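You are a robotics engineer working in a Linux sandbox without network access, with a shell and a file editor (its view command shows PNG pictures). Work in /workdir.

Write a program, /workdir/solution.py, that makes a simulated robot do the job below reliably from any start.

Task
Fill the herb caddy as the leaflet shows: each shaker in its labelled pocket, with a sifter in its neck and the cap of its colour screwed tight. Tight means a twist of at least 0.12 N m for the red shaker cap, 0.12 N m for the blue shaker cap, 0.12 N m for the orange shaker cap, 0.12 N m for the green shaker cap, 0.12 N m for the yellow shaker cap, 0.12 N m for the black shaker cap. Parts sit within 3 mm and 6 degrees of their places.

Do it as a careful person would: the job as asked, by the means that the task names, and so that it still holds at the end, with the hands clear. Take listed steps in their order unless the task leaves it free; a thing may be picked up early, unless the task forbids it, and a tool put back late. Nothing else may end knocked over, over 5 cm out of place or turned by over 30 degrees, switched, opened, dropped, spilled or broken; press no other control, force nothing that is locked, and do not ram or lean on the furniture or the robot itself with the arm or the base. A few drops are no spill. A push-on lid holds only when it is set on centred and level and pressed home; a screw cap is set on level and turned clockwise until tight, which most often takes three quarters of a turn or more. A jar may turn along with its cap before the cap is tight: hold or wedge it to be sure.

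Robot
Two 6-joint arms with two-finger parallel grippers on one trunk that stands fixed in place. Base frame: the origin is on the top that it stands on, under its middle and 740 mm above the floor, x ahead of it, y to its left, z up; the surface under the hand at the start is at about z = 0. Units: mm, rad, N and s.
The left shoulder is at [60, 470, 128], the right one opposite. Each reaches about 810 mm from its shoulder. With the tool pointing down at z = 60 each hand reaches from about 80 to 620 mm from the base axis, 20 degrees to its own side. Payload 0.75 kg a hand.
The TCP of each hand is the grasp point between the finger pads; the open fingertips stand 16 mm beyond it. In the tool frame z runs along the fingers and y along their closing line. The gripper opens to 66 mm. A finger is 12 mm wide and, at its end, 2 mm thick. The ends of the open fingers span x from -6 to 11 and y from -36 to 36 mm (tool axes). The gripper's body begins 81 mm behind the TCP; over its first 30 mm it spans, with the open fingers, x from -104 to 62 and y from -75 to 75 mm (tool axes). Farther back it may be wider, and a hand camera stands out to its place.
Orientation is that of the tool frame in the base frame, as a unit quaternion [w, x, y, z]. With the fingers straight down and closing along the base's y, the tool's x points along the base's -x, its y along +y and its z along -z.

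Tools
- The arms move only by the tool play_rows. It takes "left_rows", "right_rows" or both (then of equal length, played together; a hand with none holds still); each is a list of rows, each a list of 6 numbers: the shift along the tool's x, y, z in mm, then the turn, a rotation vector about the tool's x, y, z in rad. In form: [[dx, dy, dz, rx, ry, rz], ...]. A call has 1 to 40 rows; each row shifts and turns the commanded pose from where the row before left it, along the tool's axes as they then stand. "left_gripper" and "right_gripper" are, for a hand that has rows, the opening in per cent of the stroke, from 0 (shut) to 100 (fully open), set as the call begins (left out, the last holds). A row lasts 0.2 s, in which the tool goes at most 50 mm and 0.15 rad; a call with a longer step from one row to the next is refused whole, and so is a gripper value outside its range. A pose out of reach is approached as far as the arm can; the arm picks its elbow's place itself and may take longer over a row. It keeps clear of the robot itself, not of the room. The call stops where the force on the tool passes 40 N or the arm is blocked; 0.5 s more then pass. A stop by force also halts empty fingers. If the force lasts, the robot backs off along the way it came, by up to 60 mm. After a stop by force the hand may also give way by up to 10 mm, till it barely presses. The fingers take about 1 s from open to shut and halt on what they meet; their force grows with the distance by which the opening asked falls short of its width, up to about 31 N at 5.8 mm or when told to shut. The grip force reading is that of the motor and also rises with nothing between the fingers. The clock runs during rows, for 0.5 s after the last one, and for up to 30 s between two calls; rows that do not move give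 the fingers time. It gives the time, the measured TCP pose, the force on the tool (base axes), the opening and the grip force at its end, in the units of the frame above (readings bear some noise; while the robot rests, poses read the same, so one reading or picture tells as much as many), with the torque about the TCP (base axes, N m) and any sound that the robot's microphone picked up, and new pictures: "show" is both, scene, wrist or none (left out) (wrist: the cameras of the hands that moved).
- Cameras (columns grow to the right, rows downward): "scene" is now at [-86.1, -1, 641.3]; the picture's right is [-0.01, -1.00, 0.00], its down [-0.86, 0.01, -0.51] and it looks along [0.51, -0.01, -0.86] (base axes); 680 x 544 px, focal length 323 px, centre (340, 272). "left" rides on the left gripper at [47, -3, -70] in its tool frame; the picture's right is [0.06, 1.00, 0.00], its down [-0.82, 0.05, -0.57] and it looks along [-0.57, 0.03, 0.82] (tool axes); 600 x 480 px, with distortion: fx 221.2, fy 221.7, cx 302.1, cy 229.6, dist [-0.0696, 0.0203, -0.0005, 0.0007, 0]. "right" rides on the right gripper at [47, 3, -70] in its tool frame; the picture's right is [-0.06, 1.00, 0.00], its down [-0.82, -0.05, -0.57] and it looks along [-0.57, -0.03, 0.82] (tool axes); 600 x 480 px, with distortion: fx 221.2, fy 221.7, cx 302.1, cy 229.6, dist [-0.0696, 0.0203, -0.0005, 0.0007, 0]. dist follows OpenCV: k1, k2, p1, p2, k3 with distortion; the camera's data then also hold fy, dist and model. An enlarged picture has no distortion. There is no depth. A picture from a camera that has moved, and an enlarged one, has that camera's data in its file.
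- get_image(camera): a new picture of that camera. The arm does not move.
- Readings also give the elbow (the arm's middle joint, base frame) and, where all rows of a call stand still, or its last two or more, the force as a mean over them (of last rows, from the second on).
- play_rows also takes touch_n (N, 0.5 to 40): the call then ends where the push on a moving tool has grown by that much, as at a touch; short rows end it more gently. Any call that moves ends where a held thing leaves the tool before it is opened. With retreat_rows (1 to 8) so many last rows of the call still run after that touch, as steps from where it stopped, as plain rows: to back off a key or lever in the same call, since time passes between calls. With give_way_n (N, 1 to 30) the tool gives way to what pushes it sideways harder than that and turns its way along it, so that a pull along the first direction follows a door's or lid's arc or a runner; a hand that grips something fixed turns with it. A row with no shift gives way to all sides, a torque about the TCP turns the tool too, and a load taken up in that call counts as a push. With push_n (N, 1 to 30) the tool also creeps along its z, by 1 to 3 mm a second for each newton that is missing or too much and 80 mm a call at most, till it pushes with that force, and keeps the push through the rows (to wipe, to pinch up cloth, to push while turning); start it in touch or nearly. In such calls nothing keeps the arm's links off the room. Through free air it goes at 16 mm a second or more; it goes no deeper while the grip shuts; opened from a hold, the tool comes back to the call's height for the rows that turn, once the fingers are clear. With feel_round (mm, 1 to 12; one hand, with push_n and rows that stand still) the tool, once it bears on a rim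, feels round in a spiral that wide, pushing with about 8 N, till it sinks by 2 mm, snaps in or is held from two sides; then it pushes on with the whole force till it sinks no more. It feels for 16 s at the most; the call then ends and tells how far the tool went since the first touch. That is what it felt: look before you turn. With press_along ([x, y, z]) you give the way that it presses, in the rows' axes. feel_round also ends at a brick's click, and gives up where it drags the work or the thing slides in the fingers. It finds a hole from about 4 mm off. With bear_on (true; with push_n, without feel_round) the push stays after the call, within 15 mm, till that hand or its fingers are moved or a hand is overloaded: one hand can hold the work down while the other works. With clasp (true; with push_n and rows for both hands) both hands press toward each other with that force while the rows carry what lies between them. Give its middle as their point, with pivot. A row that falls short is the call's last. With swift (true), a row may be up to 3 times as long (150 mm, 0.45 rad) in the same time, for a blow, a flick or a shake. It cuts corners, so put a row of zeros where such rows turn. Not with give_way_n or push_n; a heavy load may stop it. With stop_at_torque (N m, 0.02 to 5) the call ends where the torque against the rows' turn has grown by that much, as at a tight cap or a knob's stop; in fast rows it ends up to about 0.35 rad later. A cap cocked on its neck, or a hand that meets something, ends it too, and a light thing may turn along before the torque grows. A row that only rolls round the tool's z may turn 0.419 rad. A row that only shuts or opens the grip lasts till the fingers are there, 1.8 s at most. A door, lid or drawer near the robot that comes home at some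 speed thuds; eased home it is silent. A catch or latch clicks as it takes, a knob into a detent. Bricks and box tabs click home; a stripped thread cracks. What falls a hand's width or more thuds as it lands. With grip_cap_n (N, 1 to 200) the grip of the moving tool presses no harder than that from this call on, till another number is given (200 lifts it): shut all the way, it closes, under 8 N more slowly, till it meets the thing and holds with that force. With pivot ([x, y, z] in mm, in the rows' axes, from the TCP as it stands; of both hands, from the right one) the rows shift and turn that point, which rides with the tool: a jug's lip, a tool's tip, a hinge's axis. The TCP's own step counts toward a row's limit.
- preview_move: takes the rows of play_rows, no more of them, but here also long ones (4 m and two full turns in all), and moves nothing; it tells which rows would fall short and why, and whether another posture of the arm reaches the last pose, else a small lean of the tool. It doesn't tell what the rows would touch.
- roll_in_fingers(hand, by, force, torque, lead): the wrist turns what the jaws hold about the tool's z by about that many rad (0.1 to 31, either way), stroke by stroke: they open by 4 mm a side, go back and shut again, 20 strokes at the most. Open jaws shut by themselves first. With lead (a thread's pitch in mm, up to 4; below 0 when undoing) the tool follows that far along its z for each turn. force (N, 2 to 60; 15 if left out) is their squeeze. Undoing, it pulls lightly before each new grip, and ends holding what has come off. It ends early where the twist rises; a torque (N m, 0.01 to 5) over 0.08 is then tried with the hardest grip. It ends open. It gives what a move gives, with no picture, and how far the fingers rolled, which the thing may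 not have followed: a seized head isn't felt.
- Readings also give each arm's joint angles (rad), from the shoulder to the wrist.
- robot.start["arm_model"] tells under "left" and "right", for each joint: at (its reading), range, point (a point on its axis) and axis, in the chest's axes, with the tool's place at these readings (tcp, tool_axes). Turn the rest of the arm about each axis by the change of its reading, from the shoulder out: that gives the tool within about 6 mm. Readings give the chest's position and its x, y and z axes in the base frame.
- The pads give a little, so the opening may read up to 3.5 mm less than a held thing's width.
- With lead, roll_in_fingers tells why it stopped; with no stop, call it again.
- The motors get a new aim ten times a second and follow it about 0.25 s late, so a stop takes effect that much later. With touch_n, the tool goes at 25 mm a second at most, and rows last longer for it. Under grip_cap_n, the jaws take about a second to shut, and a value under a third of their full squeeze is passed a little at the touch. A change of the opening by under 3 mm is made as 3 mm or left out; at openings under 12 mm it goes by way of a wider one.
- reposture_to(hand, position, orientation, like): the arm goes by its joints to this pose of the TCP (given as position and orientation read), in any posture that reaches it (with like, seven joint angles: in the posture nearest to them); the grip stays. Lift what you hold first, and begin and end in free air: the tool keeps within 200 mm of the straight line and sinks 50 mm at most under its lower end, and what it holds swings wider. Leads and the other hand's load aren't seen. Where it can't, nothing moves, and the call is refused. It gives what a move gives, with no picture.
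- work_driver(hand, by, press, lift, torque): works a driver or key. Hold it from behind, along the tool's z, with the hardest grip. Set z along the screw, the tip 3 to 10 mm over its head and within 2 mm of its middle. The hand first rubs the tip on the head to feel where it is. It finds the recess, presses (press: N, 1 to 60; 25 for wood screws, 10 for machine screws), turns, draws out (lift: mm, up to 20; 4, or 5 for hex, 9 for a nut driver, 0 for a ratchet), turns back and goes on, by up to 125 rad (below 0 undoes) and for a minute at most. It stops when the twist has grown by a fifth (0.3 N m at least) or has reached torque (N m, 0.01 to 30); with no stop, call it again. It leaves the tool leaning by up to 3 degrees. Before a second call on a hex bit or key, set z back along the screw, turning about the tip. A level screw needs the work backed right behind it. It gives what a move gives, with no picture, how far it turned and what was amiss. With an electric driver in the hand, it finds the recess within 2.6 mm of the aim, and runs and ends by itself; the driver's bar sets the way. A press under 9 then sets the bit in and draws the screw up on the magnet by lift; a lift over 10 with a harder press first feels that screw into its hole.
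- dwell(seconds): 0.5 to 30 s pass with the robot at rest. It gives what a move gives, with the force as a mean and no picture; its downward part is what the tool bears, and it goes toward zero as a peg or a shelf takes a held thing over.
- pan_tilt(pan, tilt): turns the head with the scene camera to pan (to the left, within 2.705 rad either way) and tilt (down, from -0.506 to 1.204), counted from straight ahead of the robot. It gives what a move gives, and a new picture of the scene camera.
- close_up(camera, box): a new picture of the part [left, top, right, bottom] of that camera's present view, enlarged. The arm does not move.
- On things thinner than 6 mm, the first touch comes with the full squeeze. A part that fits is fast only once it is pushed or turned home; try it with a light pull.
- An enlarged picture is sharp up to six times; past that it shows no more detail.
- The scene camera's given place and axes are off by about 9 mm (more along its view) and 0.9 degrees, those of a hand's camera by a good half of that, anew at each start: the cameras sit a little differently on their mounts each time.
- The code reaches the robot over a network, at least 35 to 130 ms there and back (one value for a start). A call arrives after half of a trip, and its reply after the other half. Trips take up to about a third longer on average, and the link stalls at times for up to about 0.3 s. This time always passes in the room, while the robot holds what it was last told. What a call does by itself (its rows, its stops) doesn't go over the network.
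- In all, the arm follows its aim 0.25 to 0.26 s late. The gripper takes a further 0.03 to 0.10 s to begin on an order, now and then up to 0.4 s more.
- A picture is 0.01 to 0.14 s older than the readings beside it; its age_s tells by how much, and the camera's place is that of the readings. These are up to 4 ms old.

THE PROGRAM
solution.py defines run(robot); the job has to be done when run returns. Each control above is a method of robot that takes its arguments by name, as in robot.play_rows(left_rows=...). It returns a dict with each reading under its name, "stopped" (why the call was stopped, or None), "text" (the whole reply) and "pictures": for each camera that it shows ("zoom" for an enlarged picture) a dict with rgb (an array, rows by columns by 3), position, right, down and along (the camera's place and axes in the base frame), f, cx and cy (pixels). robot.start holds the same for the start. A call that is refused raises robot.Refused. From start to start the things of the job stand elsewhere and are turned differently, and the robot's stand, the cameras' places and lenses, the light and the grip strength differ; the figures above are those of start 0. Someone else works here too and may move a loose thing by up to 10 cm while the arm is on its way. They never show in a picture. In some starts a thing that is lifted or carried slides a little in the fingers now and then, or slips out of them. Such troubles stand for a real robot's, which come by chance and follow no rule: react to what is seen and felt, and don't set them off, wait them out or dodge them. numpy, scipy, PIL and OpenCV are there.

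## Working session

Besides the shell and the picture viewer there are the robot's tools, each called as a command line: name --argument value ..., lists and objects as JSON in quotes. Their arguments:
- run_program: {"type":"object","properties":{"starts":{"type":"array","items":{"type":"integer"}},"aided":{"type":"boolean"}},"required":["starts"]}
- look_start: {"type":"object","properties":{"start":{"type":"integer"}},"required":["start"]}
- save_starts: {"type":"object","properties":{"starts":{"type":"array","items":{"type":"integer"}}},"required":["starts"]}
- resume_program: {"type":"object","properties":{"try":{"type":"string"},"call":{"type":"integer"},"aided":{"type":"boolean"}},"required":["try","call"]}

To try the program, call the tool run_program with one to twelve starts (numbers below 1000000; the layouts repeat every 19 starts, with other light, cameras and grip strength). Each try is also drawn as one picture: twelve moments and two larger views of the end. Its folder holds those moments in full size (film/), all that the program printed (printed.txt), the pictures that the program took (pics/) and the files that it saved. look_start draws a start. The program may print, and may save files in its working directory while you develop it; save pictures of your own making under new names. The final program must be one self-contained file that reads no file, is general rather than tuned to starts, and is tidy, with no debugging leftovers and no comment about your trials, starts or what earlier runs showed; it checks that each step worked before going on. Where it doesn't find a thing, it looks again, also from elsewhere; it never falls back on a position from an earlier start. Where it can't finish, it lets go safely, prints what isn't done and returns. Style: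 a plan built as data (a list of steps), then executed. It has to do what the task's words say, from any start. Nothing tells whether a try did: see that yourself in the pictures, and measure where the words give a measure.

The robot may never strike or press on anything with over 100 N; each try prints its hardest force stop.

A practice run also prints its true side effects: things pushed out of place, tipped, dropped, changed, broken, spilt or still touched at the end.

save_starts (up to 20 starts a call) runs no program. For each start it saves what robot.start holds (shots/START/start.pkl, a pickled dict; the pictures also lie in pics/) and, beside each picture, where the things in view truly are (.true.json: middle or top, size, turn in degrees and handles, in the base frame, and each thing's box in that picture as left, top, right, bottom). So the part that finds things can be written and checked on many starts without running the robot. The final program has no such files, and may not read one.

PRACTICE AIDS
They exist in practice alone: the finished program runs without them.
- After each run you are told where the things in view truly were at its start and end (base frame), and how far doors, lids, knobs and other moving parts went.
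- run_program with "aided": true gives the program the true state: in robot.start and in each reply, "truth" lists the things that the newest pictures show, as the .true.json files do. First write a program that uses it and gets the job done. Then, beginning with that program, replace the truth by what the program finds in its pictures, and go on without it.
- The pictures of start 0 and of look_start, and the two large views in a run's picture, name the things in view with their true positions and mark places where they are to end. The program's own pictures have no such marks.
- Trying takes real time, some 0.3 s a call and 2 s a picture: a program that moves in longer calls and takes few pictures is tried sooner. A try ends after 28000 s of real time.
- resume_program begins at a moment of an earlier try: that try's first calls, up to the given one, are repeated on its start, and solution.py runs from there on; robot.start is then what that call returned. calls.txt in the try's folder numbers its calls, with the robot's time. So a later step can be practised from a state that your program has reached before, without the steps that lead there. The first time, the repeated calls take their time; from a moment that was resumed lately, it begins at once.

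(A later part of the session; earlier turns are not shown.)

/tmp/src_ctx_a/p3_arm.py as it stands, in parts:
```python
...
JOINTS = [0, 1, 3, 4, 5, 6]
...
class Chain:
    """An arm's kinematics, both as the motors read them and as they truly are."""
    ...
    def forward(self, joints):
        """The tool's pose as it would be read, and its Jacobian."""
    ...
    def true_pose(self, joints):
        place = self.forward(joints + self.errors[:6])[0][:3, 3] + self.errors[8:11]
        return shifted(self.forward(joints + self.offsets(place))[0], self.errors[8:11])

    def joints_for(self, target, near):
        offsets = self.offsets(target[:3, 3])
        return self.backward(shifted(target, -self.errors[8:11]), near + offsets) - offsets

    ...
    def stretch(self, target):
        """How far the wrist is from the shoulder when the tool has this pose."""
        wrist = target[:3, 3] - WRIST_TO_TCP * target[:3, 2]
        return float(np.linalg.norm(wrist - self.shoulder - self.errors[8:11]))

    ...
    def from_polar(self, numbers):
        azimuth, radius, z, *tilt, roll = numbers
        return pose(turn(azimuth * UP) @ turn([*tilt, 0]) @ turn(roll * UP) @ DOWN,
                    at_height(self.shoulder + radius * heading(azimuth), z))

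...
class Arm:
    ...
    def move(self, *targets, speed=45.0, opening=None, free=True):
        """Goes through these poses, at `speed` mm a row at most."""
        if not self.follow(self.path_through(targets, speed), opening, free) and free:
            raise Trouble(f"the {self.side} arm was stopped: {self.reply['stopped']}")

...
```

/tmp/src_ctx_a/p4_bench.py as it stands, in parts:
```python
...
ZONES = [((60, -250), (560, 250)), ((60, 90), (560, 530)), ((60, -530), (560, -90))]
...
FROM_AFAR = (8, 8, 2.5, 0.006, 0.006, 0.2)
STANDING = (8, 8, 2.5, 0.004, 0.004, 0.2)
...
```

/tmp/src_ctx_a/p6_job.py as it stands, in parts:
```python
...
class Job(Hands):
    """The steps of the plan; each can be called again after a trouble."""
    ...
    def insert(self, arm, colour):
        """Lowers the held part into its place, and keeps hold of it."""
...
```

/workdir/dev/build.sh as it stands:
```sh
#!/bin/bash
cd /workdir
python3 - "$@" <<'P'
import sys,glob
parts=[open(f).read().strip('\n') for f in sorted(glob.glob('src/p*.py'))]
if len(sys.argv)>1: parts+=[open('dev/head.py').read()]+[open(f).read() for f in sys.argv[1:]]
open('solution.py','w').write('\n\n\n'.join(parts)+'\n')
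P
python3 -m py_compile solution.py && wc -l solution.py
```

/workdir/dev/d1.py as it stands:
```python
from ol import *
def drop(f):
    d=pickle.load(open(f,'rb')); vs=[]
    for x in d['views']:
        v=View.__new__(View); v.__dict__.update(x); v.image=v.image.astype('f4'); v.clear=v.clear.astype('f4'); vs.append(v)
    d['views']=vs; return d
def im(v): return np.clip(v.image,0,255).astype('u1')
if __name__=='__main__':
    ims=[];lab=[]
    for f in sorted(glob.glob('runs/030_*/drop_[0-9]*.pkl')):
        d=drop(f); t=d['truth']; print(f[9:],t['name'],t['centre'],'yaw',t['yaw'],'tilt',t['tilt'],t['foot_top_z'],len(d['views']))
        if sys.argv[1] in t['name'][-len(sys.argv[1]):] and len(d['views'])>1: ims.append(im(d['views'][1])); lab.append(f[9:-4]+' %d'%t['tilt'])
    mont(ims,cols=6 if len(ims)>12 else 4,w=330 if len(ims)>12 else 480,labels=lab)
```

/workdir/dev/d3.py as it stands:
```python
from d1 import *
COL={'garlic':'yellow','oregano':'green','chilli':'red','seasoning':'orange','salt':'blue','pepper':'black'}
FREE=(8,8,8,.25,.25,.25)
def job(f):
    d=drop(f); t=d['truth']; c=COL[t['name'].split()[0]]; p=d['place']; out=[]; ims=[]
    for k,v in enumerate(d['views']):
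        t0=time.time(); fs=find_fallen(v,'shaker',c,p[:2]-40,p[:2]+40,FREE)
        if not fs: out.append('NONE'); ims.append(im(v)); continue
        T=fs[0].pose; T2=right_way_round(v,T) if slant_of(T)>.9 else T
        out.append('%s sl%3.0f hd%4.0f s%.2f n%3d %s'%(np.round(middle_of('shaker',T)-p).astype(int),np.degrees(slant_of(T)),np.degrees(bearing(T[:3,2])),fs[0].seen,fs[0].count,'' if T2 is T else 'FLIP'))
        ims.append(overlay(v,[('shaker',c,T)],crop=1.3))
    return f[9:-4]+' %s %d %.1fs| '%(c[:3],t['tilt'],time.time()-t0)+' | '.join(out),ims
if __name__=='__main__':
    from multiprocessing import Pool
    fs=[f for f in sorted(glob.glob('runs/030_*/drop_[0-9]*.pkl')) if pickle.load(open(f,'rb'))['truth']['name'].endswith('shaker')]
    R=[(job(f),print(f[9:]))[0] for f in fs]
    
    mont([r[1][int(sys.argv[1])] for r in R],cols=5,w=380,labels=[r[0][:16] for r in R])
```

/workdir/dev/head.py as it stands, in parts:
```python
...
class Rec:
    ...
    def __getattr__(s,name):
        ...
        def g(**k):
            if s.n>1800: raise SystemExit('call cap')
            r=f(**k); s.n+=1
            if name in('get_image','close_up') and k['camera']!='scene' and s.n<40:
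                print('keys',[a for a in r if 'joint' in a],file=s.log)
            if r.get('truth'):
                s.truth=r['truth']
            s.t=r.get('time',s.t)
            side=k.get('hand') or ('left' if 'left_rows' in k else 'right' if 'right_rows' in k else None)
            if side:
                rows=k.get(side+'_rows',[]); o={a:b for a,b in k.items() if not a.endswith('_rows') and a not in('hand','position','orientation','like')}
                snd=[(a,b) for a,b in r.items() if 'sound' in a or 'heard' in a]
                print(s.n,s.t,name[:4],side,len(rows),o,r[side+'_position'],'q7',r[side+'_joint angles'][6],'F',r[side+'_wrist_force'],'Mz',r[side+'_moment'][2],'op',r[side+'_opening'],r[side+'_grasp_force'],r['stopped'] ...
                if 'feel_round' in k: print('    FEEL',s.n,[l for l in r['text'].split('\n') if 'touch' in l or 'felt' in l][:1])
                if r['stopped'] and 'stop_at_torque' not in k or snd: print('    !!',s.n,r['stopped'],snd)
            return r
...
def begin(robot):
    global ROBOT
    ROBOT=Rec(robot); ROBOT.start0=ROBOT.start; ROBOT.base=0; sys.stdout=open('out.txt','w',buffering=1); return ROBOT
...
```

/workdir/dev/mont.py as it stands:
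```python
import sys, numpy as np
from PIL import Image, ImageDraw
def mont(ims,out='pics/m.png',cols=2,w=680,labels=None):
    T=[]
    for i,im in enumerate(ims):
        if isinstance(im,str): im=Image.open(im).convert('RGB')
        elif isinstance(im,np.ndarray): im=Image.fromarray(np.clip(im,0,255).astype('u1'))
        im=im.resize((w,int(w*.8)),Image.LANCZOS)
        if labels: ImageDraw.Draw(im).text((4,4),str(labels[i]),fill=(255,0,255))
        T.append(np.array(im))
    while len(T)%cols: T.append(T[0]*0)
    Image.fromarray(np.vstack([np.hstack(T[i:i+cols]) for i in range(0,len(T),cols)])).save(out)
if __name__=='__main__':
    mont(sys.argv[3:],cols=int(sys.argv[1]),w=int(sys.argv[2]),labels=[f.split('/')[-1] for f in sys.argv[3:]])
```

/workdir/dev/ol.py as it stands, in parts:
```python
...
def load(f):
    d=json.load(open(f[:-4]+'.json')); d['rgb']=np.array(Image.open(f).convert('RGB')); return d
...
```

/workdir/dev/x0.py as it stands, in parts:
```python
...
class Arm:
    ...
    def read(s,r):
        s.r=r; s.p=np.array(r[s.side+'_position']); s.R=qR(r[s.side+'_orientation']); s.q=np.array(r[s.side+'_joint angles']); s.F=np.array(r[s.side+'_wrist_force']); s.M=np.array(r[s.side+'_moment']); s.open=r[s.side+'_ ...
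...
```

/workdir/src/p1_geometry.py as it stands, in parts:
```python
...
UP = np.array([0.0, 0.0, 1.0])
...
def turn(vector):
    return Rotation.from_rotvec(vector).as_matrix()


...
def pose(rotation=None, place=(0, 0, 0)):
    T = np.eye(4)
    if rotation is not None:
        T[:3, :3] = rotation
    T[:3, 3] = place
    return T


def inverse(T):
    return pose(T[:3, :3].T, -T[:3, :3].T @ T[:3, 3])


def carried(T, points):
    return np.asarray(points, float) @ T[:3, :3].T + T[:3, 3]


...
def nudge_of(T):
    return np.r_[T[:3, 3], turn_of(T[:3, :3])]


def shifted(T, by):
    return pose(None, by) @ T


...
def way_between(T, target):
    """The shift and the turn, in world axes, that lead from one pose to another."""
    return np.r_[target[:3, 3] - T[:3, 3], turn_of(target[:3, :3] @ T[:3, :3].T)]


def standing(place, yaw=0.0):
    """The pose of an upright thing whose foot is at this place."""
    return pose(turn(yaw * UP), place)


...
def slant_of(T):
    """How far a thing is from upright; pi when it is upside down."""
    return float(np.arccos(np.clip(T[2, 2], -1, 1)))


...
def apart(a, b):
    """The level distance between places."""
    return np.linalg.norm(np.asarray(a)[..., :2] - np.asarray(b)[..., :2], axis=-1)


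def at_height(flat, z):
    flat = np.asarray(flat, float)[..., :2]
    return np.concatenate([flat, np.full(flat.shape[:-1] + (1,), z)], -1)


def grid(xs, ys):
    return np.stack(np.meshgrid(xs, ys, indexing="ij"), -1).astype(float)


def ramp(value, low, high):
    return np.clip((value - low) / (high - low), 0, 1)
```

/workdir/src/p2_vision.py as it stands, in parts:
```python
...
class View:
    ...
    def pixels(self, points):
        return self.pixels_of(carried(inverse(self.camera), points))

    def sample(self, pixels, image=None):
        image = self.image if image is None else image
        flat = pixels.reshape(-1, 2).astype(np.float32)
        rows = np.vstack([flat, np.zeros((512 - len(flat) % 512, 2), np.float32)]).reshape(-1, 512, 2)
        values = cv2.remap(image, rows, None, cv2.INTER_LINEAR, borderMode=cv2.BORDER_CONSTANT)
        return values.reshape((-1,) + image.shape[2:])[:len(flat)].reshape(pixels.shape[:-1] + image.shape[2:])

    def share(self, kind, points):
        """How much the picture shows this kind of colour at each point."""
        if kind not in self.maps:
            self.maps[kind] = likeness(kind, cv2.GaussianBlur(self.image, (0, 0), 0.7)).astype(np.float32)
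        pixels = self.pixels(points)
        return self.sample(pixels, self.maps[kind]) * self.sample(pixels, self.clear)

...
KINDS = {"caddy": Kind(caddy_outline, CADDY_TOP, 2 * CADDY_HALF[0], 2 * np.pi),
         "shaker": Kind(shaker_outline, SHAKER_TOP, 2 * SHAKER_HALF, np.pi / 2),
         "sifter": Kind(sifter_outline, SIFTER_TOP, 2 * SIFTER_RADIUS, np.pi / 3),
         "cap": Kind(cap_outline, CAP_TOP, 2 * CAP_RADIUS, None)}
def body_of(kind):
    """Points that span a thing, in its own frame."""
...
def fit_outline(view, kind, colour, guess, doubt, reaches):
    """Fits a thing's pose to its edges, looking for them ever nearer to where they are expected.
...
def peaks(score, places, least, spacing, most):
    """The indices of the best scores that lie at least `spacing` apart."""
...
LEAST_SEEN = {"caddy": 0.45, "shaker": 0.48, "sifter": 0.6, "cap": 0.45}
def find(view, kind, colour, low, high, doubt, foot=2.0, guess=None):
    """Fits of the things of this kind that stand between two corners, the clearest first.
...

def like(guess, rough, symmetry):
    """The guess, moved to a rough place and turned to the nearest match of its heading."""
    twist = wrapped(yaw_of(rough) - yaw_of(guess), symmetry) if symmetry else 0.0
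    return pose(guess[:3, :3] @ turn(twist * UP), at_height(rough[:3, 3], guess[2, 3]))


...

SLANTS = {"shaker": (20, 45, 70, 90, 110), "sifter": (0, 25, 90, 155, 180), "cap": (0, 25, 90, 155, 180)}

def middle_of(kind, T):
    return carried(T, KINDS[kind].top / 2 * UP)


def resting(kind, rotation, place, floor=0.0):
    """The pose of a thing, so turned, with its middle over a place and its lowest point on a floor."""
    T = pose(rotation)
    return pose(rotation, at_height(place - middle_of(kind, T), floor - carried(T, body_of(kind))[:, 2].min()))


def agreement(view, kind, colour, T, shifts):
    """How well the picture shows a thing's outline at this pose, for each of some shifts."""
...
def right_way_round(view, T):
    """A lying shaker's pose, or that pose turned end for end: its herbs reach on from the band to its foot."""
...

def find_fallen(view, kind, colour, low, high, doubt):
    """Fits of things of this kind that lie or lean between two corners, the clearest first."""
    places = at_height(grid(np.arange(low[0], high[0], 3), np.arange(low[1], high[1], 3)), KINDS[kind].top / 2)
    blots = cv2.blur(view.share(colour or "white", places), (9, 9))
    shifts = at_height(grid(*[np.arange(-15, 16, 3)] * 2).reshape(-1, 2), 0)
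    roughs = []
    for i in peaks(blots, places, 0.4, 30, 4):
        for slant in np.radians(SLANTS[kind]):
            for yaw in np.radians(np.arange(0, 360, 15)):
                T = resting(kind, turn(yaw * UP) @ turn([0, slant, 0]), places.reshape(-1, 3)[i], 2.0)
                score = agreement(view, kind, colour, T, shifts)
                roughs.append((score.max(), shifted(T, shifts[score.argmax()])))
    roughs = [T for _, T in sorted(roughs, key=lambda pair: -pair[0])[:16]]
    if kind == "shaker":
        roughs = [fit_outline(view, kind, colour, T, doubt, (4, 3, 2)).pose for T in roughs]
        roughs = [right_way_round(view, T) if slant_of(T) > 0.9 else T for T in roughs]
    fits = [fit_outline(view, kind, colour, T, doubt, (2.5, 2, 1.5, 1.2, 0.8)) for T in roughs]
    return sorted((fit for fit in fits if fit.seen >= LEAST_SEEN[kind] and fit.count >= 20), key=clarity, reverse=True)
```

View /workdir/pics/m.png

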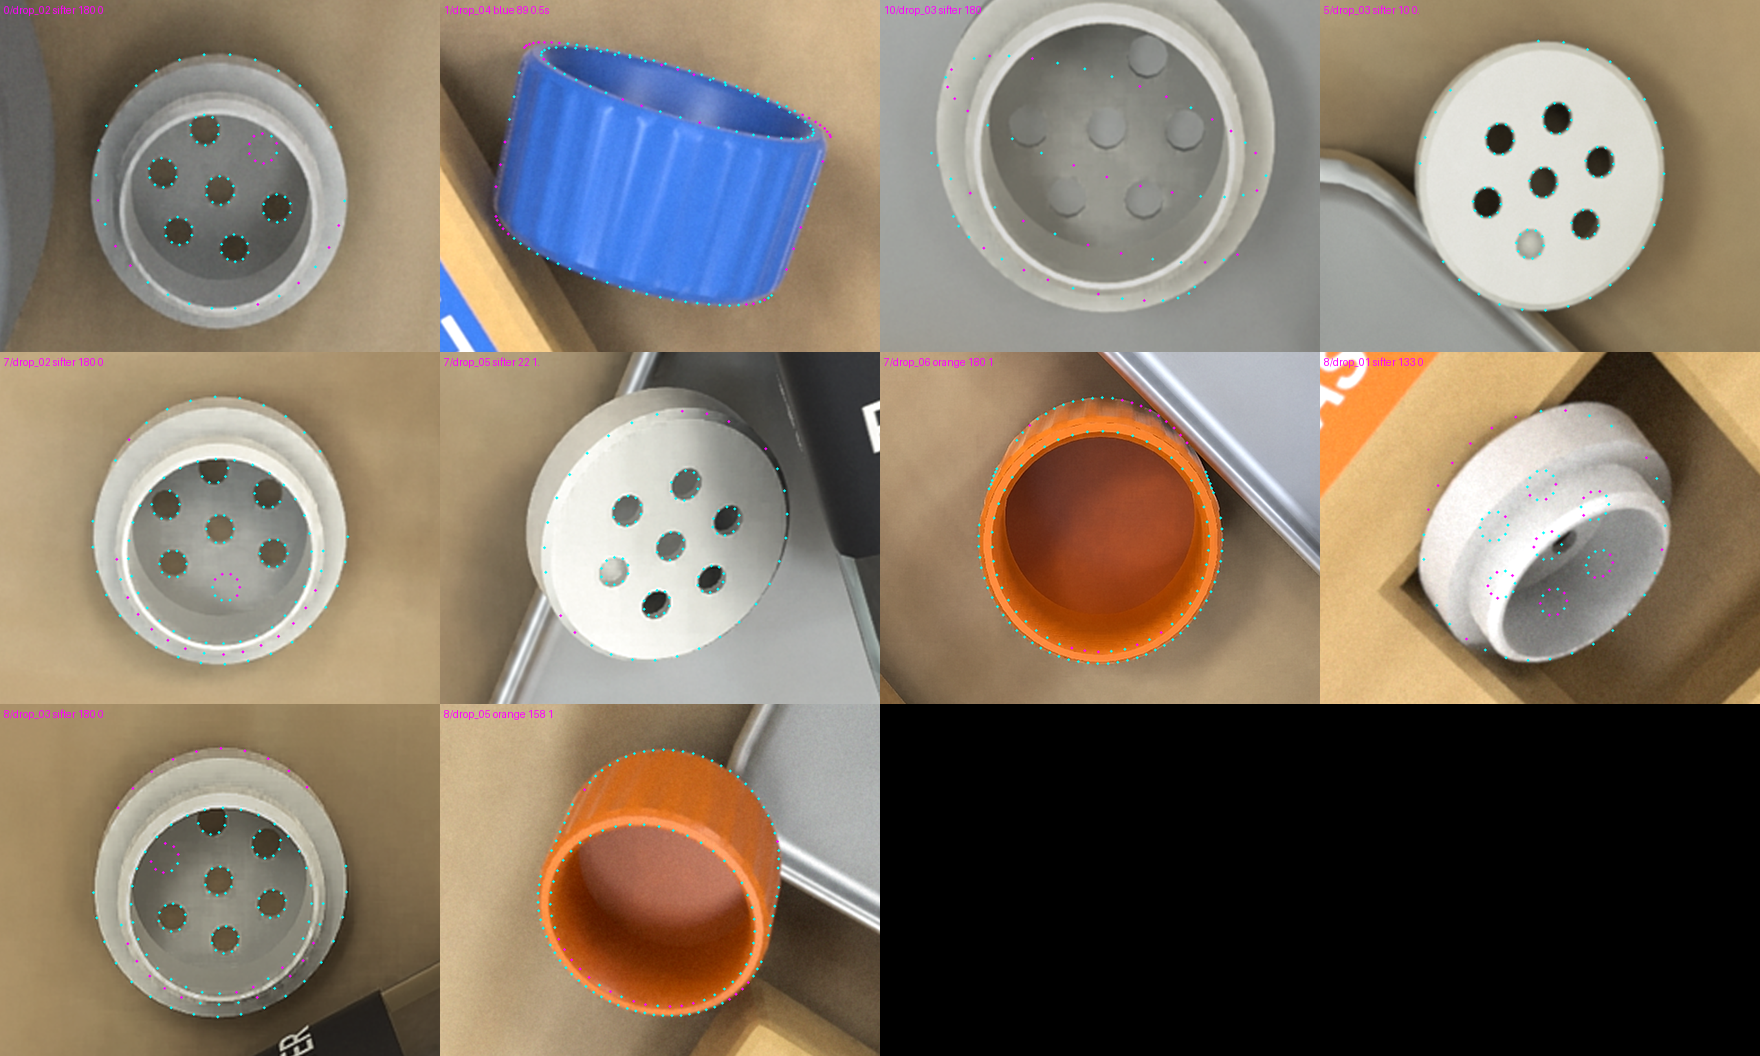

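```bash
cd /workdir && python3 - <<'P'
p='src/p2_vision.py'; s=open(p).read()
a=s.index('def find_fallen')
s=s[:a]+'''def find_fallen(view, kind, colour, low, high, doubt):
    """Fits of things of this kind that lie or lean between two corners, the best backed first."""
    places = at_height(grid(np.arange(low[0], high[0], 3), np.arange(low[1], high[1], 3)), KINDS[kind].top / 2)
    blots = cv2.blur(view.share(colour or "white", places), (9, 9))
    if kind == "sifter":
        grey = np.log(view.sample(view.pixels(places)).mean(-1) + 10)
        blots *= ramp(cv2.blur(np.abs(cv2.Laplacian(grey, -1)), (7, 7)), 0.0, 0.4)
    shifts = at_height(grid(*[np.arange(-15, 16, 2.5)] * 2).reshape(-1, 2), 0)
    fits = []
    for i in peaks(blots, places, 0.3, 25, 4):
        for slant in np.radians(SLANTS[kind]):
            roughs = [resting(kind, turn(yaw * UP) @ turn([0, slant, 0]), places.reshape(-1, 3)[i], 2.0)
                      for yaw in np.radians(np.arange(0, 360 if np.sin(slant) > 0.1 else 60, 15))]
            scores = np.array([agreement(view, kind, colour, T, shifts) for T in roughs])
            for k in np.argsort(-scores.max(1))[:3]:
                T = fit_outline(view, kind, colour, shifted(roughs[k], shifts[scores[k].argmax()]), doubt, (3, 2.5, 2)).pose
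                T = right_way_round(view, T) if kind == "shaker" and slant_of(T) > 0.9 else T
                fits.append(fit_outline(view, kind, colour, T, doubt, (2, 1.5, 1.2, 0.8)))
    return sorted((fit for fit in fits if fit.seen >= LEAST_SEEN[kind] and fit.count >= 30), key=backing, reverse=True)
'''
s=s.replace('''def like(guess''','''def backing(fit):
    return fit.seen * fit.count


def like(guess''')
s=s.replace('SLANTS = {"shaker": (20, 45, 70, 90, 110), "sifter": (0, 25, 90, 155, 180), "cap": (0, 25, 90, 155, 180)}','SLANTS = {"shaker": (20, 45, 70, 90, 110), "sifter": (25, 55, 90, 125, 155, 180), "cap": (25, 55, 90, 125, 155, 180)}')
open(p,'w').write(s)
P
OMP_NUM_THREADS=1 python3 dev/d5.py 1; git -C /workdir status 2>/dev/null | head -1
sed -i 's/R=\[(job(f),print(f\[9:\]))\[0\] for f in fs\]/R=Pool(2).map(job,fs); [print(r[0]) for r in R]/' dev/d3.py; sed -i "s/T=fs\[0\].pose; T2=.*/T=T2=fs[0].pose/" dev/d3.py; OMP_NUM_THREADS=1 python3 dev/d3.py 1
```

```text
0/drop_02 sifter 180 0.6s| [ 0 -1  0] sl179 s0.84/118  | [0 0 3] sl180 s0.92/127  | [ 0 -1  0] sl179 s0.87/122  | [ 1 -1  3] sl179 s0.90/125 
1/drop_04 blue 89 2.2s| [-3 -1  3] sl 89 s0.85/111  | [-3 -1  2] sl 89 s0.81/104  | [-4  0 -3] sl 92 s0.72/81  | [-2  0  1] sl 89 s0.91/67 
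10/drop_03 sifter 180 1.8s| [ 0 -3 -2] sl179 s0.77/109  | [ 0 -3  2] sl179 s0.80/111  | [ 0 -2  0] sl179 s0.81/116  | [ 0 -2 -1] sl179 s0.83/119 
5/drop_03 sifter 10 2.3s| [-8  0  1] sl 14 s0.97/95 u0.88/83 | [-8  0  1] sl 18 s1.00/98 u1.00/92 | [-8  0  0] sl 11 s0.98/98 u0.89/89 | [-8  0  1] sl 10 s1.00/100 u1.00/100
7/drop_02 sifter 180 0.0s| [5 2 1] sl180 s0.85/115  | [4 2 3] sl180 s0.85/117  | NONE | NONE
7/drop_05 sifter 22 2.3s| [ 5  2 -4] sl 20 s0.99/99 u0.77/76 | [3 1 3] sl 22 s0.96/96 u0.91/91 | [5 1 0] sl 25 s0.94/87 u0.83/78 | [4 1 2] sl 28 s0.96/94 u0.91/86
7/drop_06 orange 180 3.0s| [1 2 0] sl178 s0.94/117 u0.89/83 | [1 2 2] sl178 s0.95/116 u0.94/87 | [2 2 1] sl179 s0.86/106 u0.90/82 | [2 1 1] sl179 s0.97/120 u0.95/86
8/drop_01 sifter 133 1.2s| [ 3  0 -4] sl 52 s0.70/70  | [2 0 0] sl132 s0.82/71  | [ 2  2 -6] sl127 s0.64/50  | [ 2  1 -1] sl133 s0.83/68 
8/drop_03 sifter 180 1.1s| [ 1  3 -1] sl179 s0.87/119  | [1 3 1] sl180 s0.84/115  | [1 3 0] sl179 s0.90/126  | [2 3 1] sl180 s0.88/123 
8/drop_05 orange 158 2.9s| [3 0 1] sl157 s0.88/112  | [3 0 1] sl157 s0.87/111 u0.60/62 | [3 0 3] sl157 s0.82/105  | [3 0 0] sl157 s0.87/111 
start0/drop_00 yel 90 1.4s| [ 3 -1  0] sl 89 hd 110 s0.94 n 77  | [ 3 -1  0] sl 89 hd 110 s0.91 n 75  | [ 2 -2 -1] sl 89 hd 110 s0.89 n101  | [ 2 -2  0] sl 90 hd 110 s0.87 n100 
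start0/drop_01 gre 90 1.4s| [ 2 -2  0] sl 89 hd-178 s0.79 n 91  | [ 2 -2  0] sl 90 hd-177 s0.81 n 93  | [ 2 -3  0] sl 90 hd-179 s0.83 n 68  | [ 2 -2  0] sl 90 hd-177 s0.88 n 73 
start1/drop_00 yel 73 2.1s| [-5  2  1] sl 72 hd  98 s0.80 n 66  | [-4  2  0] sl 72 hd  98 s0.87 n 71  | [-5  1 -2] sl 73 hd  97 s0.80 n 66  | [-5  0 -3] sl 73 hd  98 s0.75 n 64 
start1/drop_01 gre 13 0.0s| NONE | NONE | NONE | NONE
start1/drop_02 red 90 1.4s| [-3  0  0] sl 88 hd -93 s0.88 n 72  | [-3  1  0] sl 89 hd -93 s0.91 n 75  | [-3  1 -1] sl 89 hd -92 s0.74 n 77  | [-3  1 -1] sl 89 hd -93 s0.86 n 90 
start1/drop_03 ora 90 1.4s| [-3  2  2] sl 88 hd  67 s0.79 n 65  | [-3  1  1] sl 88 hd  67 s0.94 n 77  | [-3  1  0] sl 88 hd  67 s0.82 n 67  | [-3  1  1] sl 88 hd  67 s0.89 n 71 
start10/drop_00 yel 90 2.1s| [ 1 -2  1] sl 89 hd  77 s0.63 n 73  | [ 1 -3  0] sl 89 hd  77 s0.86 n 99  | [6 0 0] sl 89 hd  76 s0.93 n 76  | [7 0 0] sl 89 hd  77 s0.95 n 78 
start10/drop_01 gre 97 1.4s| [ 3 -7  5] sl116 hd 101 s0.85 n 80  | [1 0 1] sl 94 hd 106 s0.95 n 74  | [0 4 0] sl 95 hd 106 s0.86 n 96  | [1 4 1] sl 95 hd 106 s0.92 n103 
start10/drop_02 red 96 1.3s| [-1 -2 -2] sl 95 hd-136 s0.88 n 72  | [-1 -3 -1] sl 95 hd-136 s0.94 n 77  | [ 0 -2 -1] sl 96 hd-136 s0.84 n 95  | [ 0 -2 -1] sl 96 hd-136 s0.92 n104 
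start5/drop_00 yel 90 1.3s| [-1  2  1] sl 88 hd 121 s0.89 n 73  | [-1  1  1] sl 88 hd 122 s0.91 n 75  | [-2  0  0] sl 89 hd 121 s0.88 n 72  | [-2  0  0] sl 88 hd 121 s0.89 n 73 
start5/drop_01 blu 90 1.4s| [ 0  0 -1] sl 90 hd 180 s0.93 n107  | [0 0 0] sl 90 hd 180 s0.92 n106  | [0 0 0] sl 89 hd 180 s0.93 n 98  | [0 0 0] sl 90 hd 180 s0.92 n 94 
start5/drop_02 bla 99 2.7s| [-4 -1 -2] sl 96 hd -90 s0.63 n 52  | [-5 -2  0] sl 96 hd -90 s0.60 n 49  | [-5 -2 -2] sl 95 hd -90 s0.59 n 48  | [-5 -1 -1] sl 96 hd -90 s0.62 n 46 
start5/drop_04 ora 90 1.3s| [-7  0  5] sl 84 hd-131 s0.79 n 65  | [-6  2  2] sl 88 hd-131 s0.89 n 73  | [-7  2  1] sl 87 hd-131 s0.88 n 72  | [-6  2  1] sl 88 hd-131 s0.90 n 74 
start7/drop_00 yel 90 1.3s| [1 2 1] sl 89 hd -99 s0.93 n107  | [1 2 1] sl 90 hd-100 s0.95 n109  | [2 2 1] sl 89 hd-100 s0.96 n 79  | [2 2 1] sl 90 hd -99 s0.98 n 80 
start7/drop_01 gre 90 1.3s| [ 1  0 -1] sl 90 hd  16 s0.87 n101  | [1 0 0] sl 89 hd  17 s0.91 n105  | [ 2  0 -1] sl 89 hd  17 s0.95 n 78  | [2 0 0] sl 90 hd  17 s0.96 n 79 
start7/drop_03 bla 90 2.6s| [ 3  0 -1] sl 89 hd-134 s0.77 n 63  | [3 0 0] sl 88 hd-134 s0.80 n 60  | [4 0 0] sl 89 hd-135 s0.76 n 87  | [4 0 0] sl 89 hd-135 s0.76 n 87 
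start7/drop_04 ora 65 1.3s| [ 2  2 -1] sl 65 hd  52 s0.84 n 94  | [2 2 0] sl 65 hd  52 s0.84 n 94  | [  0  -3 -11] sl 81 hd  61 s0.63 n 72  | [  0   0 -15] sl 79 hd  56 s0.65 n 73 
start8/drop_00 blu 90 1.3s| [ 3  0 -3] sl 91 hd -72 s0.84 n 79  | [ 3  1 -1] sl 90 hd -72 s0.95 n 89  | [ 3  1 -1] sl 91 hd -73 s0.93 n 76  | [ 3  0 -1] sl 89 hd -72 s0.84 n 76 
start8/drop_02 bla 90 2.6s| [ 1  4 -1] sl 89 hd  32 s0.87 n100  | [1 3 0] sl 90 hd  32 s0.80 n 92  | [-2  1  5] sl 96 hd  33 s0.69 n 65  | [-2  2  6] sl 96 hd  33 s0.71 n 67 
start8/drop_04 ora 90 1.4s| [-1 -1  1] sl 87 hd-158 s0.87 n 73  | [-1 -2  1] sl 87 hd-158 s0.95 n 70  | [ 0  0 -2] sl 89 hd-158 s0.93 n107  | [ 0 -1 -1] sl 89 hd-158 s0.97 n111 
```

```bash
cd /workdir && cat > dev/d6.py <<'P'
from d1 import *
COL={'garlic':'yellow','oregano':'green','chilli':'red','seasoning':'orange','salt':'blue','pepper':'black'}
def job(f):
    d=drop(f); out=[]; W=d['caddy']@inverse(standing((*d['true_caddy']['centre'][:2],0),np.radians(d['true_caddy']['yaw'])))
    cad=[carried(d['caddy'],body_of('caddy'))]
    for t in d['truth']:
        if not('shaker' in t['name'] or 'sifter' in t['name']) or t['tilt']<=8: continue
        kind='cap' if 'cap' in t['name'] else 'sifter' if 'sifter' in t['name'] else 'shaker'
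        c=None if kind=='sifter' else t['name'].split()[0] if kind=='cap' else COL[t['name'].split()[0]]
        p=carried(W,t['centre']); t0=time.time()
        fs=sorted([x for v,z in zip(d['views'][1:],ZONES) for x in find_fallen(v,kind,c,*z,(8,8,8,.1,.1,.1))],key=backing,reverse=True)
        us=sorted([x for v,z in zip(d['views'][1:],ZONES) for x in find(v,kind,c,*z,FROM_AFAR)],key=clarity,reverse=True)
        def show(fs,n):
            o=[];seen=[]
            for x in fs:
                m=middle_of(kind,x.pose)
                if all(apart(m,s)>25 for s in seen): seen.append(m); o.append('%s sl%.0f s%.2f/%d'%(np.round(m-p).astype(int),np.degrees(slant_of(x.pose)),x.seen,x.count))
            return '; '.join(o[:n])
        if kind=='sifter': us=[u for u in us if apart(u.pose[:3,3],p)<30]
        out.append('%s %s %s %s t%d %.0fs| %s | UP %s'%(f[14:16],kind,c,p.astype(int)[:2],t['tilt'],time.time()-t0,show(fs,2 if kind!='sifter' else 4),show(us,1)))
    return '\n'.join(out)
from multiprocessing import Pool
for r in Pool(2).map(job,sorted(glob.glob('runs/030_*/drop_scene.pkl'))): print(r)
d=drop('runs/030_start1/drop_01.pkl'); p=d['place']
for v in d['views']:
    for dbt in (STANDING,(8,8,4,.15,.15,.2)):
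        fs=find(v,'shaker','green',p[:2]-25,p[:2]+25,dbt); print([('%s sl%.0f s%.2f/%d'%(np.round(middle_of('shaker',x.pose)-p).astype(int),np.degrees(slant_of(x.pose)),x.seen,x.count)) for x in fs[:1]],end=' ')
    print()
P
OMP_NUM_THREADS=1 python3 dev/d6.py
```

```text
0/ shaker yellow [105 111] t90 6s| [ 2 -1  0] sl90 s0.98/113 | UP 
0/ shaker green [197 141] t90 7s| [ 2 -2  0] sl89 s0.83/95 | UP 
0/ sifter None [92  0] t180 7s| [187 228   3] sl1 s0.97/99; [ 179 -325   -2] sl1 s0.95/97; [182 303   5] sl1 s0.96/96; [ 257 -349   23] sl58 s0.67/41 | UP 
0/ shaker black [408 -76] t90 8s| [ 1 -3 -1] sl90 s0.89/102; [-7 24 -3] sl73 s0.56/64 | UP 
0/ sifter None [  47 -116] t180 7s| [233 345   3] sl1 s0.97/99; [ 225 -208   -2] sl1 s0.95/97; [228 419   5] sl1 s0.96/96; [ 302 -232   23] sl58 s0.67/41 | UP 
0/ cap blue [155 233] t180 6s| [ 2 -1  0] sl178 s0.93/118; [260  -6  26] sl59 s0.54/70 | UP [ 2 -2  2] sl0 s0.89/100
0/ cap orange [368 161] t164 8s| [ 0 -3  1] sl165 s0.88/113; [  68 -350   -4] sl32 s0.52/61 | UP [ 5 -3 -3] sl0 s0.61/69
1/ shaker yellow [372 190] t73 9s| [-3  0  1] sl74 s0.82/94 | UP 
1/ shaker green [326 219] t13 8s| [-3  1  0] sl14 s0.92/99 | UP [ 2  9 -5] sl0 s0.48/52
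1/ shaker red [ 260 -195] t90 6s| [-1 -1 -5] sl90 s0.82/95; [307  46   0] sl45 s0.49/58 | UP 
1/ shaker orange [233  35] t90 6s| [-4  1  1] sl89 s0.87/103; [ 311 -206   23] sl48 s0.63/34 | UP 
1/ cap blue [260 -69] t89 5s| [-6  1  5] sl89 s0.87/113 | UP 
10 shaker yellow [340 242] t90 8s| [-2 -2 -1] sl89 s0.91/105 | UP 
10 shaker green [169 300] t97 6s| [-2 -3 -2] sl96 s0.84/97; [ 12  19 -26] sl76 s0.50/58 | UP 
10 shaker red [ 237 -151] t96 9s| [ 1 -2  1] sl96 s0.90/104; [295  51  12] sl64 s0.53/41 | UP 
10 sifter None [ 262 -261] t180 7s| [-100 -124   -5] sl1 s0.96/98; [ 25 509  -6] sl1 s0.97/97; [-5 46 -8] sl1 s0.96/96; [-21 552  -1] sl1 s0.96/96 | UP 
5/ shaker yellow [ 89 164] t90 8s| [-2  1  0] sl90 s0.97/112; [130 -79   4] sl115 s0.58/57 | UP 
5/ shaker blue [ 83 247] t90 6s| [ 1  2 -4] sl91 s0.90/104; [ 205 -302    4] sl114 s0.50/57 | UP 
5/ shaker black [ 313 -156] t99 9s| [-2 -1 -1] sl98 s0.67/77; [-76 116   1] sl115 s0.50/57 | UP 
5/ sifter None [ 189 -334] t10 7s| [ 69 158  -8] sl1 s0.98/99; [262 229  -3] sl1 s0.96/98; [ 64 730   1] sl1 s0.97/97; [229 761   7] sl29 s0.64/65 | UP [-7  0  1] sl0 s0.74/75
5/ shaker orange [  75 -218] t90 9s| [-4  1  0] sl90 s0.84/97; [331  46  30] sl36 s0.52/44 | UP 
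7/ shaker yellow [444 153] t90 8s| [ 6  4 -6] sl91 s0.92/106; [41  9 -5] sl110 s0.48/56 | UP 
7/ shaker green [ 197 -100] t90 5s| [ 19  -1 -30] sl75 s0.84/88; [-7  5 12] sl93 s0.70/64 | UP 
7/ sifter None [ 313 -417] t180 7s| [-207  238    4] sl1 s0.98/98; [-61 658  -1] sl0 s0.97/97; [-69 730   1] sl1 s0.96/97; [-2  5  6] sl179 s0.86/94 | UP 
7/ shaker black [ 238 -325] t90 9s| [286 311  30] sl48 s0.51/59; [245 212  36] sl42 s0.49/56 | UP 
7/ shaker orange [348 -84] t65 9s| [1 2 0] sl66 s0.87/103; [ 63 -82 -12] sl91 s0.49/56 | UP 
7/ sifter None [ 275 -351] t22 7s| [-169  172   -4] sl1 s0.98/98; [-23 593  -9] sl0 s0.97/97; [-31 664  -7] sl1 s0.96/97; [ 36 -61  -2] sl179 s0.86/94 | UP 
7/ cap orange [342 175] t180 8s| [-1  2  3] sl179 s1.00/129; [   0 -254   30] sl64 s0.52/61 | UP [0 2 2] sl0 s0.96/109
8/ shaker blue [428 142] t90 6s| [4 0 0] sl90 s0.85/98; [-29  -4   9] sl107 s0.48/56 | UP 
8/ sifter None [321 129] t133 7s| [-109 -232  -22] sl0 s1.00/100; [-75 196 -19] sl1 s0.96/98; [-223 -431  -20] sl1 s0.97/97; [ 10 305 -14] sl125 s0.79/63 | UP 
8/ shaker black [-10 -94] t90 9s| [546  95  25] sl48 s0.58/63; [493  -5  37] sl48 s0.52/60 | UP 
8/ sifter None [  16 -130] t180 7s| [196  28   0] sl0 s1.00/100; [230 456   3] sl1 s0.96/98; [  82 -170    2] sl1 s0.97/97; [315 566   8] sl125 s0.79/63 | UP 
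8/ shaker orange [ 312 -174] t90 8s| [ 5 -1 -4] sl89 s0.89/105; [-62 306  40] sl61 s0.55/63 | UP 
8/ cap orange [190 191] t158 8s| [ 1 -1  5] sl158 s0.82/103; [ 85 -55  28] sl56 s0.54/63 | UP 
[] [] 
[] [] 
[] [] 
[] [] 
```

```bash
cd /workdir && python3 - <<'P'
import sys; sys.path.insert(0,'dev')
from ol import *
st=pickle.load(open('shots/2/start.pkl','rb')); c=Chain(st,'right'); print(c.limits.T); print(c.points, c.home[:3,3])
j=np.array(st['right_joint angles'])[JOINTS]
for r in (120,141,160,180,200):
    for z in (25,60,95):
        T=c.from_polar([1.2,r,z,0,0,0]); q=c.joints_for(T,j); print(r,z,q,np.linalg.norm(way_between(c.true_pose(q),T)[:3]).round(1),round(c.stretch(T)))
import glob
seen=set()
for f in sorted(glob.glob('shots/*/pics/*scene*.true.json')+glob.glob('shots/*/*scene*.true.json')):
    n=int(f.split('/')[1])
    if n>18: continue
    d=json.load(open(f)); L=d if isinstance(d,list) else d.get('things') or d.get('truth')
    rs=sorted((round(min(np.hypot(t['centre'][0]-60,t['centre'][1]-s*470) for s in(1,-1))),t['name']) for t in L if 'shaker' in t['name'] or 'sifter' in t['name'])
    print(n,rs[:2],'mast',min(round(np.hypot(*t['centre'][:2])) for t in L))
P
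grep -n "stopped\|!!" runs/025_start2/out.txt | head; grep -n "sifter" runs/025_start2/out.txt | head
```

```text
[[-3.05 -1.82  0.3  -3.05 -1.83 -3.05]
 [ 3.05  1.22  3.11  3.05  2.2   3.05]]
[[  60.  -470.2   80. ]
 [  60.  -470.2  128. ]
 [ 109.8 -464.3  429.7]
 [ 306.5 -441.2  457.9]
 [ 404.8 -429.7  472. ]
 [ 403.3 -430.   367.3]] [ 401.9 -430.3  272.3]
120 25 [ 1.2  -0.58  2.82  0.    0.9  -0.  ] 0.0 154
120 60 [ 1.2  -0.7   2.74  0.    1.1  -0.  ] 0.0 178
120 95 [ 1.2  -0.77  2.65  0.    1.27 -0.  ] 0.0 206
141 25 [ 1.2  -0.48  2.77  0.    0.86 -0.  ] 0.0 171
141 60 [ 1.2  -0.59  2.69  0.    1.05 -0.  ] 0.0 193
141 95 [ 1.2  -0.67  2.6   0.    1.21 -0.  ] 0.0 219
160 25 [ 1.2  -0.4   2.71  0.    0.83 -0.  ] 0.0 187
160 60 [ 1.2  -0.51  2.64  0.    1.01 -0.  ] 0.0 207
160 95 [ 1.2  -0.59  2.55  0.    1.17 -0.  ] 0.0 231
180 25 [ 1.2  -0.32  2.65  0.    0.81 -0.  ] 0.0 204
180 60 [ 1.2  -0.43  2.58  0.    0.98 -0.  ] 0.0 223
180 95 [ 1.2  -0.5   2.5   0.    1.14 -0.  ] 0.0 246
200 25 [ 1.2  -0.25  2.59  0.    0.8  -0.  ] 0.0 222
200 60 [ 1.2  -0.35  2.52  0.    0.97 -0.  ] 0.0 240
200 95 [ 1.2  -0.43  2.45  0.    1.12 -0.  ] 0.0 261
0 [(209, 'white sifter'), (224, 'white sifter')] mast 305
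1 [(211, 'white sifter'), (221, 'white sifter')] mast 305
10 [(166, 'white sifter'), (217, 'white sifter')] mast 270
11 [(209, 'white sifter'), (209, 'white sifter')] mast 276
12 [(210, 'white sifter'), (270, 'white sifter')] mast 331
13 [(201, 'white sifter'), (210, 'white sifter')] mast 293
14 [(171, 'white sifter'), (204, 'white sifter')] mast 293
15 [(183, 'white sifter'), (236, 'white sifter')] mast 352
16 [(229, 'white sifter'), (255, 'white sifter')] mast 260
17 [(193, 'white sifter'), (234, 'white sifter')] mast 295
18 [(222, 'white sifter'), (226, 'white sifter')] mast 296
2 [(141, 'white sifter'), (142, 'white sifter')] mast 314
3 [(177, 'white sifter'), (275, 'white sifter')] mast 347
4 [(196, 'white sifter'), (209, 'white sifter')] mast 278
5 [(178, 'white sifter'), (204, 'white sifter')] mast 303
6 [(252, 'white sifter'), (272, 'white sifter')] mast 341
7 [(206, 'white sifter'), (217, 'white sifter')] mast 304
8 [(167, 'white sifter'), (198, 'white sifter')] mast 284
9 [(176, 'white sifter'), (216, 'white sifter')] mast 305
13:LOST 2 ('sifter', None) the right arm was stopped: None at [ 178.2 -398.6   95.3] call 70 t 116.1
33:LOST 5 ('sifter', None) the right arm was stopped: None at [ 108.6 -337.6   70.2] call 120 t 189.8
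140:LOST 20 ('sifter', None) the right arm was stopped: None at [ 179.3 -397.5   92. ] call 368 t 587.1
160:LOST 23 ('sifter', None) the right arm was stopped: None at [ 107.6 -338.    72.5] call 420 t 662.5
6:      see sifter None w20 NONE #43
7:LOST 0 ('sifter', None) the sifter is not where it was at [256.6 177.4 133.1] call 43 t 80.5
8:  after 54 [('shaker', 6), ('sifter', 6), ('cap', 6)] [('white si', [248.0, 324.0, 11.0]), ('white si', [252.0, 252.0, 11.0]), ('white si', [257.0, 181.0, 11.0]), ('white si', [254.0, -229.0, 11.0]), ('white si', [108.0, -336.0, 7.0]), ('white si', [179.0, -395.0, 7.0])]
9:      see sifter None w20 NONE #56
10:LOST 1 ('sifter', None) the sifter is not where it was at [250.2 250.6 129.4] call 56 t 96.4
11:  after 67 [('shaker', 6), ('sifter', 6), ('cap', 6)] [('white si', [248.0, 324.0, 11.0]), ('white si', [252.0, 252.0, 11.0]), ('white si', [257.0, 181.0, 11.0]), ('white si', [254.0, -229.0, 11.0]), ('white si', [108.0, -336.0, 7.0]), ('white si', [179.0, -395.0, 7.0])]
12:      see sifter None w20 [-0.1 -3.7 -2.4 -0.8  0.1 -0.1] s1.00 n98 #69
13:LOST 2 ('sifter', None) the right arm was stopped: None at [ 178.2 -398.6   95.3] call 70 t 116.1
14:  after 81 [('shaker', 6), ('sifter', 6), ('cap', 6)] [('white si', [248.0, 324.0, 11.0]), ('white si', [252.0, 252.0, 11.0]), ('white si', [257.0, 181.0, 11.0]), ('white si', [254.0, -229.0, 11.0]), ('white si', [108.0, -336.0, 7.0]), ('white si', [179.0, -395.0, 7.0])]
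15:      see sifter None w20 [-1.5  0.3  0.1  0.2  0.8 -0.2] s0.99 n98 #83
```

```bash
cd /workdir && cat > dev/e13.py <<'P'
def run(robot):
    robot=begin(robot); job=Job(robot); arm=job.arms[0]; c=arm.chain
    for az in (.56,1.23):
      for roll in (0,1.57,-1.57,2.8):
        arm.move(c.from_polar([az,260,150,0,0,roll])); here=c.forward(arm.aim)[0]
        for r in (140,160,180):
            out=[]
            for lean in (0,.15,.3,.45):
                Ts=[here]+[c.from_polar([az,r,z,0,lean,roll]) for z in (135,100,70,45,24)]
                rows=[nudge_of(inverse(a)@b).tolist() for a,b in zip(Ts,Ts[1:])]
                t=robot.preview_move(right_rows=rows)['text']
                if az<1 and roll==0 and r==140 and lean==0: print(t)
                out.append(t[:150].replace('\n',' '))
            print(az,roll,r); [print('     ',o) for o in out]
P
dev/build.sh dev/e13.py
```

```text
1831 solution.py
```

run_program --starts '[2]' --aided true

```text
start 2: the program crashed; ended at 3 s after 3 calls; force stops 0; side effects: none; picture: runs/031_start2/film.png
truly, at the start (base frame, mm): bamboo herb caddy middle [330.0, -21.0, 17.0], turned 95.0 degrees; garlic shaker middle [394.0, 333.0, 41.0], turned -91.0 degrees; white sifter middle [248.0, 324.0, 11.0], turned -86.0 degrees; oregano shaker middle [398.0, 261.0, 41.0], turned -82.0 degrees; white sifter middle [252.0, 252.0, 11.0], turned -86.0 degrees; salt shaker middle [403.0, 189.0, 41.0], turned -78.0 degrees; white sifter middle [257.0, 181.0, 11.0], turned -86.0 degrees; chilli shaker middle [400.0, -230.0, 41.0], turned -96.0 degrees; white sifter middle [254.0, -229.0, 11.0], turned -91.0 degrees; pepper shaker middle [400.0, -302.0, 41.0], turned -87.0 degrees; white sifter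 middle [108.0, -336.0, 7.0], turned -40.0 degrees; seasoning shaker middle [399.0, -374.0, 41.0], turned -83.0 degrees; white sifter middle [179.0, -395.0, 7.0], turned -80.0 degrees; red shaker cap middle [321.0, 329.0, 15.0], turned -86.0 degrees; blue shaker cap middle [325.0, 257.0, 15.0], turned -86.0 degrees; orange shaker cap middle [330.0, 185.0, 15.0], turned -86.0 degrees
truly, at the end (base frame, mm): bamboo herb caddy middle [330.0, -21.0, 17.0], turned 95.0 degrees; garlic shaker middle [394.0, 333.0, 41.0], turned -91.0 degrees; white sifter middle [248.0, 324.0, 11.0], turned -86.0 degrees; oregano shaker middle [398.0, 261.0, 41.0], turned -82.0 degrees; white sifter middle [252.0, 252.0, 11.0], turned -86.0 degrees; salt shaker middle [403.0, 189.0, 41.0], turned -78.0 degrees; white sifter middle [257.0, 181.0, 11.0], turned -86.0 degrees; chilli shaker middle [400.0, -230.0, 41.0], turned -96.0 degrees; white sifter middle [254.0, -229.0, 11.0], turned -91.0 degrees; pepper shaker middle [400.0, -302.0, 41.0], turned -87.0 degrees; white sifter middle [108.0, -336.0, 7.0], turned -40.0 degrees; seasoning shaker middle [399.0, -374.0, 41.0], turned -83.0 degrees; white sifter middle [179.0, -395.0, 7.0], turned -80.0 degrees; red shaker cap middle [321.0, 329.0, 15.0], turned -86.0 degrees; blue shaker cap middle [325.0, 257.0, 15.0], turned -86.0 degrees; orange shaker cap middle [330.0, 185.0, 15.0], turned -86.0 degrees
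Traceback (most recent call last):
  File "solution.py", line 1827, in run
    t=robot.preview_move(right_rows=rows)['text']
      ~~~~~~~~~~~~~~~~~~^^^^^^^^^^^^^^^^^
  File "solution.py", line 1743, in g
    print(s.n,s.t,name[:4],side,len(rows),o,r[side+'_position'],'q7',r[side+'_joint angles'][6],'F',r[side+'_wrist_force'],'Mz',r[side+'_moment'][2],'op',r[side+'_opening'],r[side+'_grasp_force'],r['stopped'] or '',snd or '',file=s.log)
                                            ~^^^^^^^^^^^^^^^^^^
KeyError: 'right_position'
```

```bash
cd /workdir && sed -i "s/            if side:$/            if side and name!='preview_move':/" dev/head.py && dev/build.sh dev/e13.py
```

```text
1831 solution.py
```

run_program --starts '[2]' --aided true

```text
start 2: the program ran to its end; ended at 58 s after 107 calls; force stops 0; side effects: none; picture: runs/032_start2/film.png
truly, at the start (base frame, mm): bamboo herb caddy middle [330.0, -21.0, 17.0], turned 95.0 degrees; garlic shaker middle [394.0, 333.0, 41.0], turned -91.0 degrees; white sifter middle [248.0, 324.0, 11.0], turned -86.0 degrees; oregano shaker middle [398.0, 261.0, 41.0], turned -82.0 degrees; white sifter middle [252.0, 252.0, 11.0], turned -86.0 degrees; salt shaker middle [403.0, 189.0, 41.0], turned -78.0 degrees; white sifter middle [257.0, 181.0, 11.0], turned -86.0 degrees; chilli shaker middle [400.0, -230.0, 41.0], turned -96.0 degrees; white sifter middle [254.0, -229.0, 11.0], turned -91.0 degrees; pepper shaker middle [400.0, -302.0, 41.0], turned -87.0 degrees; white sifter middle [108.0, -336.0, 7.0], turned -40.0 degrees; seasoning shaker middle [399.0, -374.0, 41.0], turned -83.0 degrees; white sifter middle [179.0, -395.0, 7.0], turned -80.0 degrees; red shaker cap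 middle [321.0, 329.0, 15.0], turned -86.0 degrees; blue shaker cap middle [325.0, 257.0, 15.0], turned -86.0 degrees; orange shaker cap middle [330.0, 185.0, 15.0], turned -86.0 degrees
truly, at the end (base frame, mm): bamboo herb caddy middle [330.0, -21.0, 17.0], turned 95.0 degrees; garlic shaker middle [394.0, 333.0, 41.0], turned -91.0 degrees; white sifter middle [248.0, 324.0, 11.0], turned -86.0 degrees; oregano shaker middle [398.0, 261.0, 41.0], turned -82.0 degrees; white sifter middle [252.0, 252.0, 11.0], turned -86.0 degrees; salt shaker middle [403.0, 189.0, 41.0], turned -78.0 degrees; white sifter middle [257.0, 181.0, 11.0], turned -86.0 degrees; chilli shaker middle [400.0, -230.0, 41.0], turned -96.0 degrees; white sifter middle [254.0, -229.0, 11.0], turned -91.0 degrees; pepper shaker middle [400.0, -302.0, 41.0], turned -87.0 degrees; white sifter middle [108.0, -336.0, 7.0], turned -40.0 degrees; seasoning shaker middle [399.0, -374.0, 41.0], turned -83.0 degrees; white sifter middle [179.0, -395.0, 7.0], turned -80.0 degrees; red shaker cap middle [321.0, 329.0, 15.0], turned -86.0 degrees; blue shaker cap middle [325.0, 257.0, 15.0], turned -86.0 degrees; orange shaker cap middle [330.0, 185.0, 15.0], turned -86.0 degrees
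```

```bash
cd /workdir && head -12 runs/032_start2/out.txt | cut -c1-400; python3 - <<'P'
import re
L=open('runs/032_start2/out.txt').read().split('\n')
import collections
print(collections.Counter(re.sub(r'[\d.]+','#',l)[:110] for l in L).most_common(8))
P
```

```text
every row is in reach
0.56 0 140
      every row is in reach
      every row is in reach
      every row is in reach
      every row is in reach
0.56 0 160
      every row is in reach
      every row is in reach
      every row is in reach
      every row is in reach
0.56 0 180
[('      every row is in reach', 66), ("      right hand would fall short: row #, #, # (row #: the arm would meet the robot's body; short by # mm and ", 20), ('# # #', 18), ("      right hand would fall short: row #, # (row #: the arm would meet the robot's body; short by # mm and # r", 6), ('# -# #', 6), ("      right hand would fall short: row # (row #: the arm would meet the robot's body; short by # mm and # rad;", 4), ('every row is in reach', 1), ('', 1)]
```

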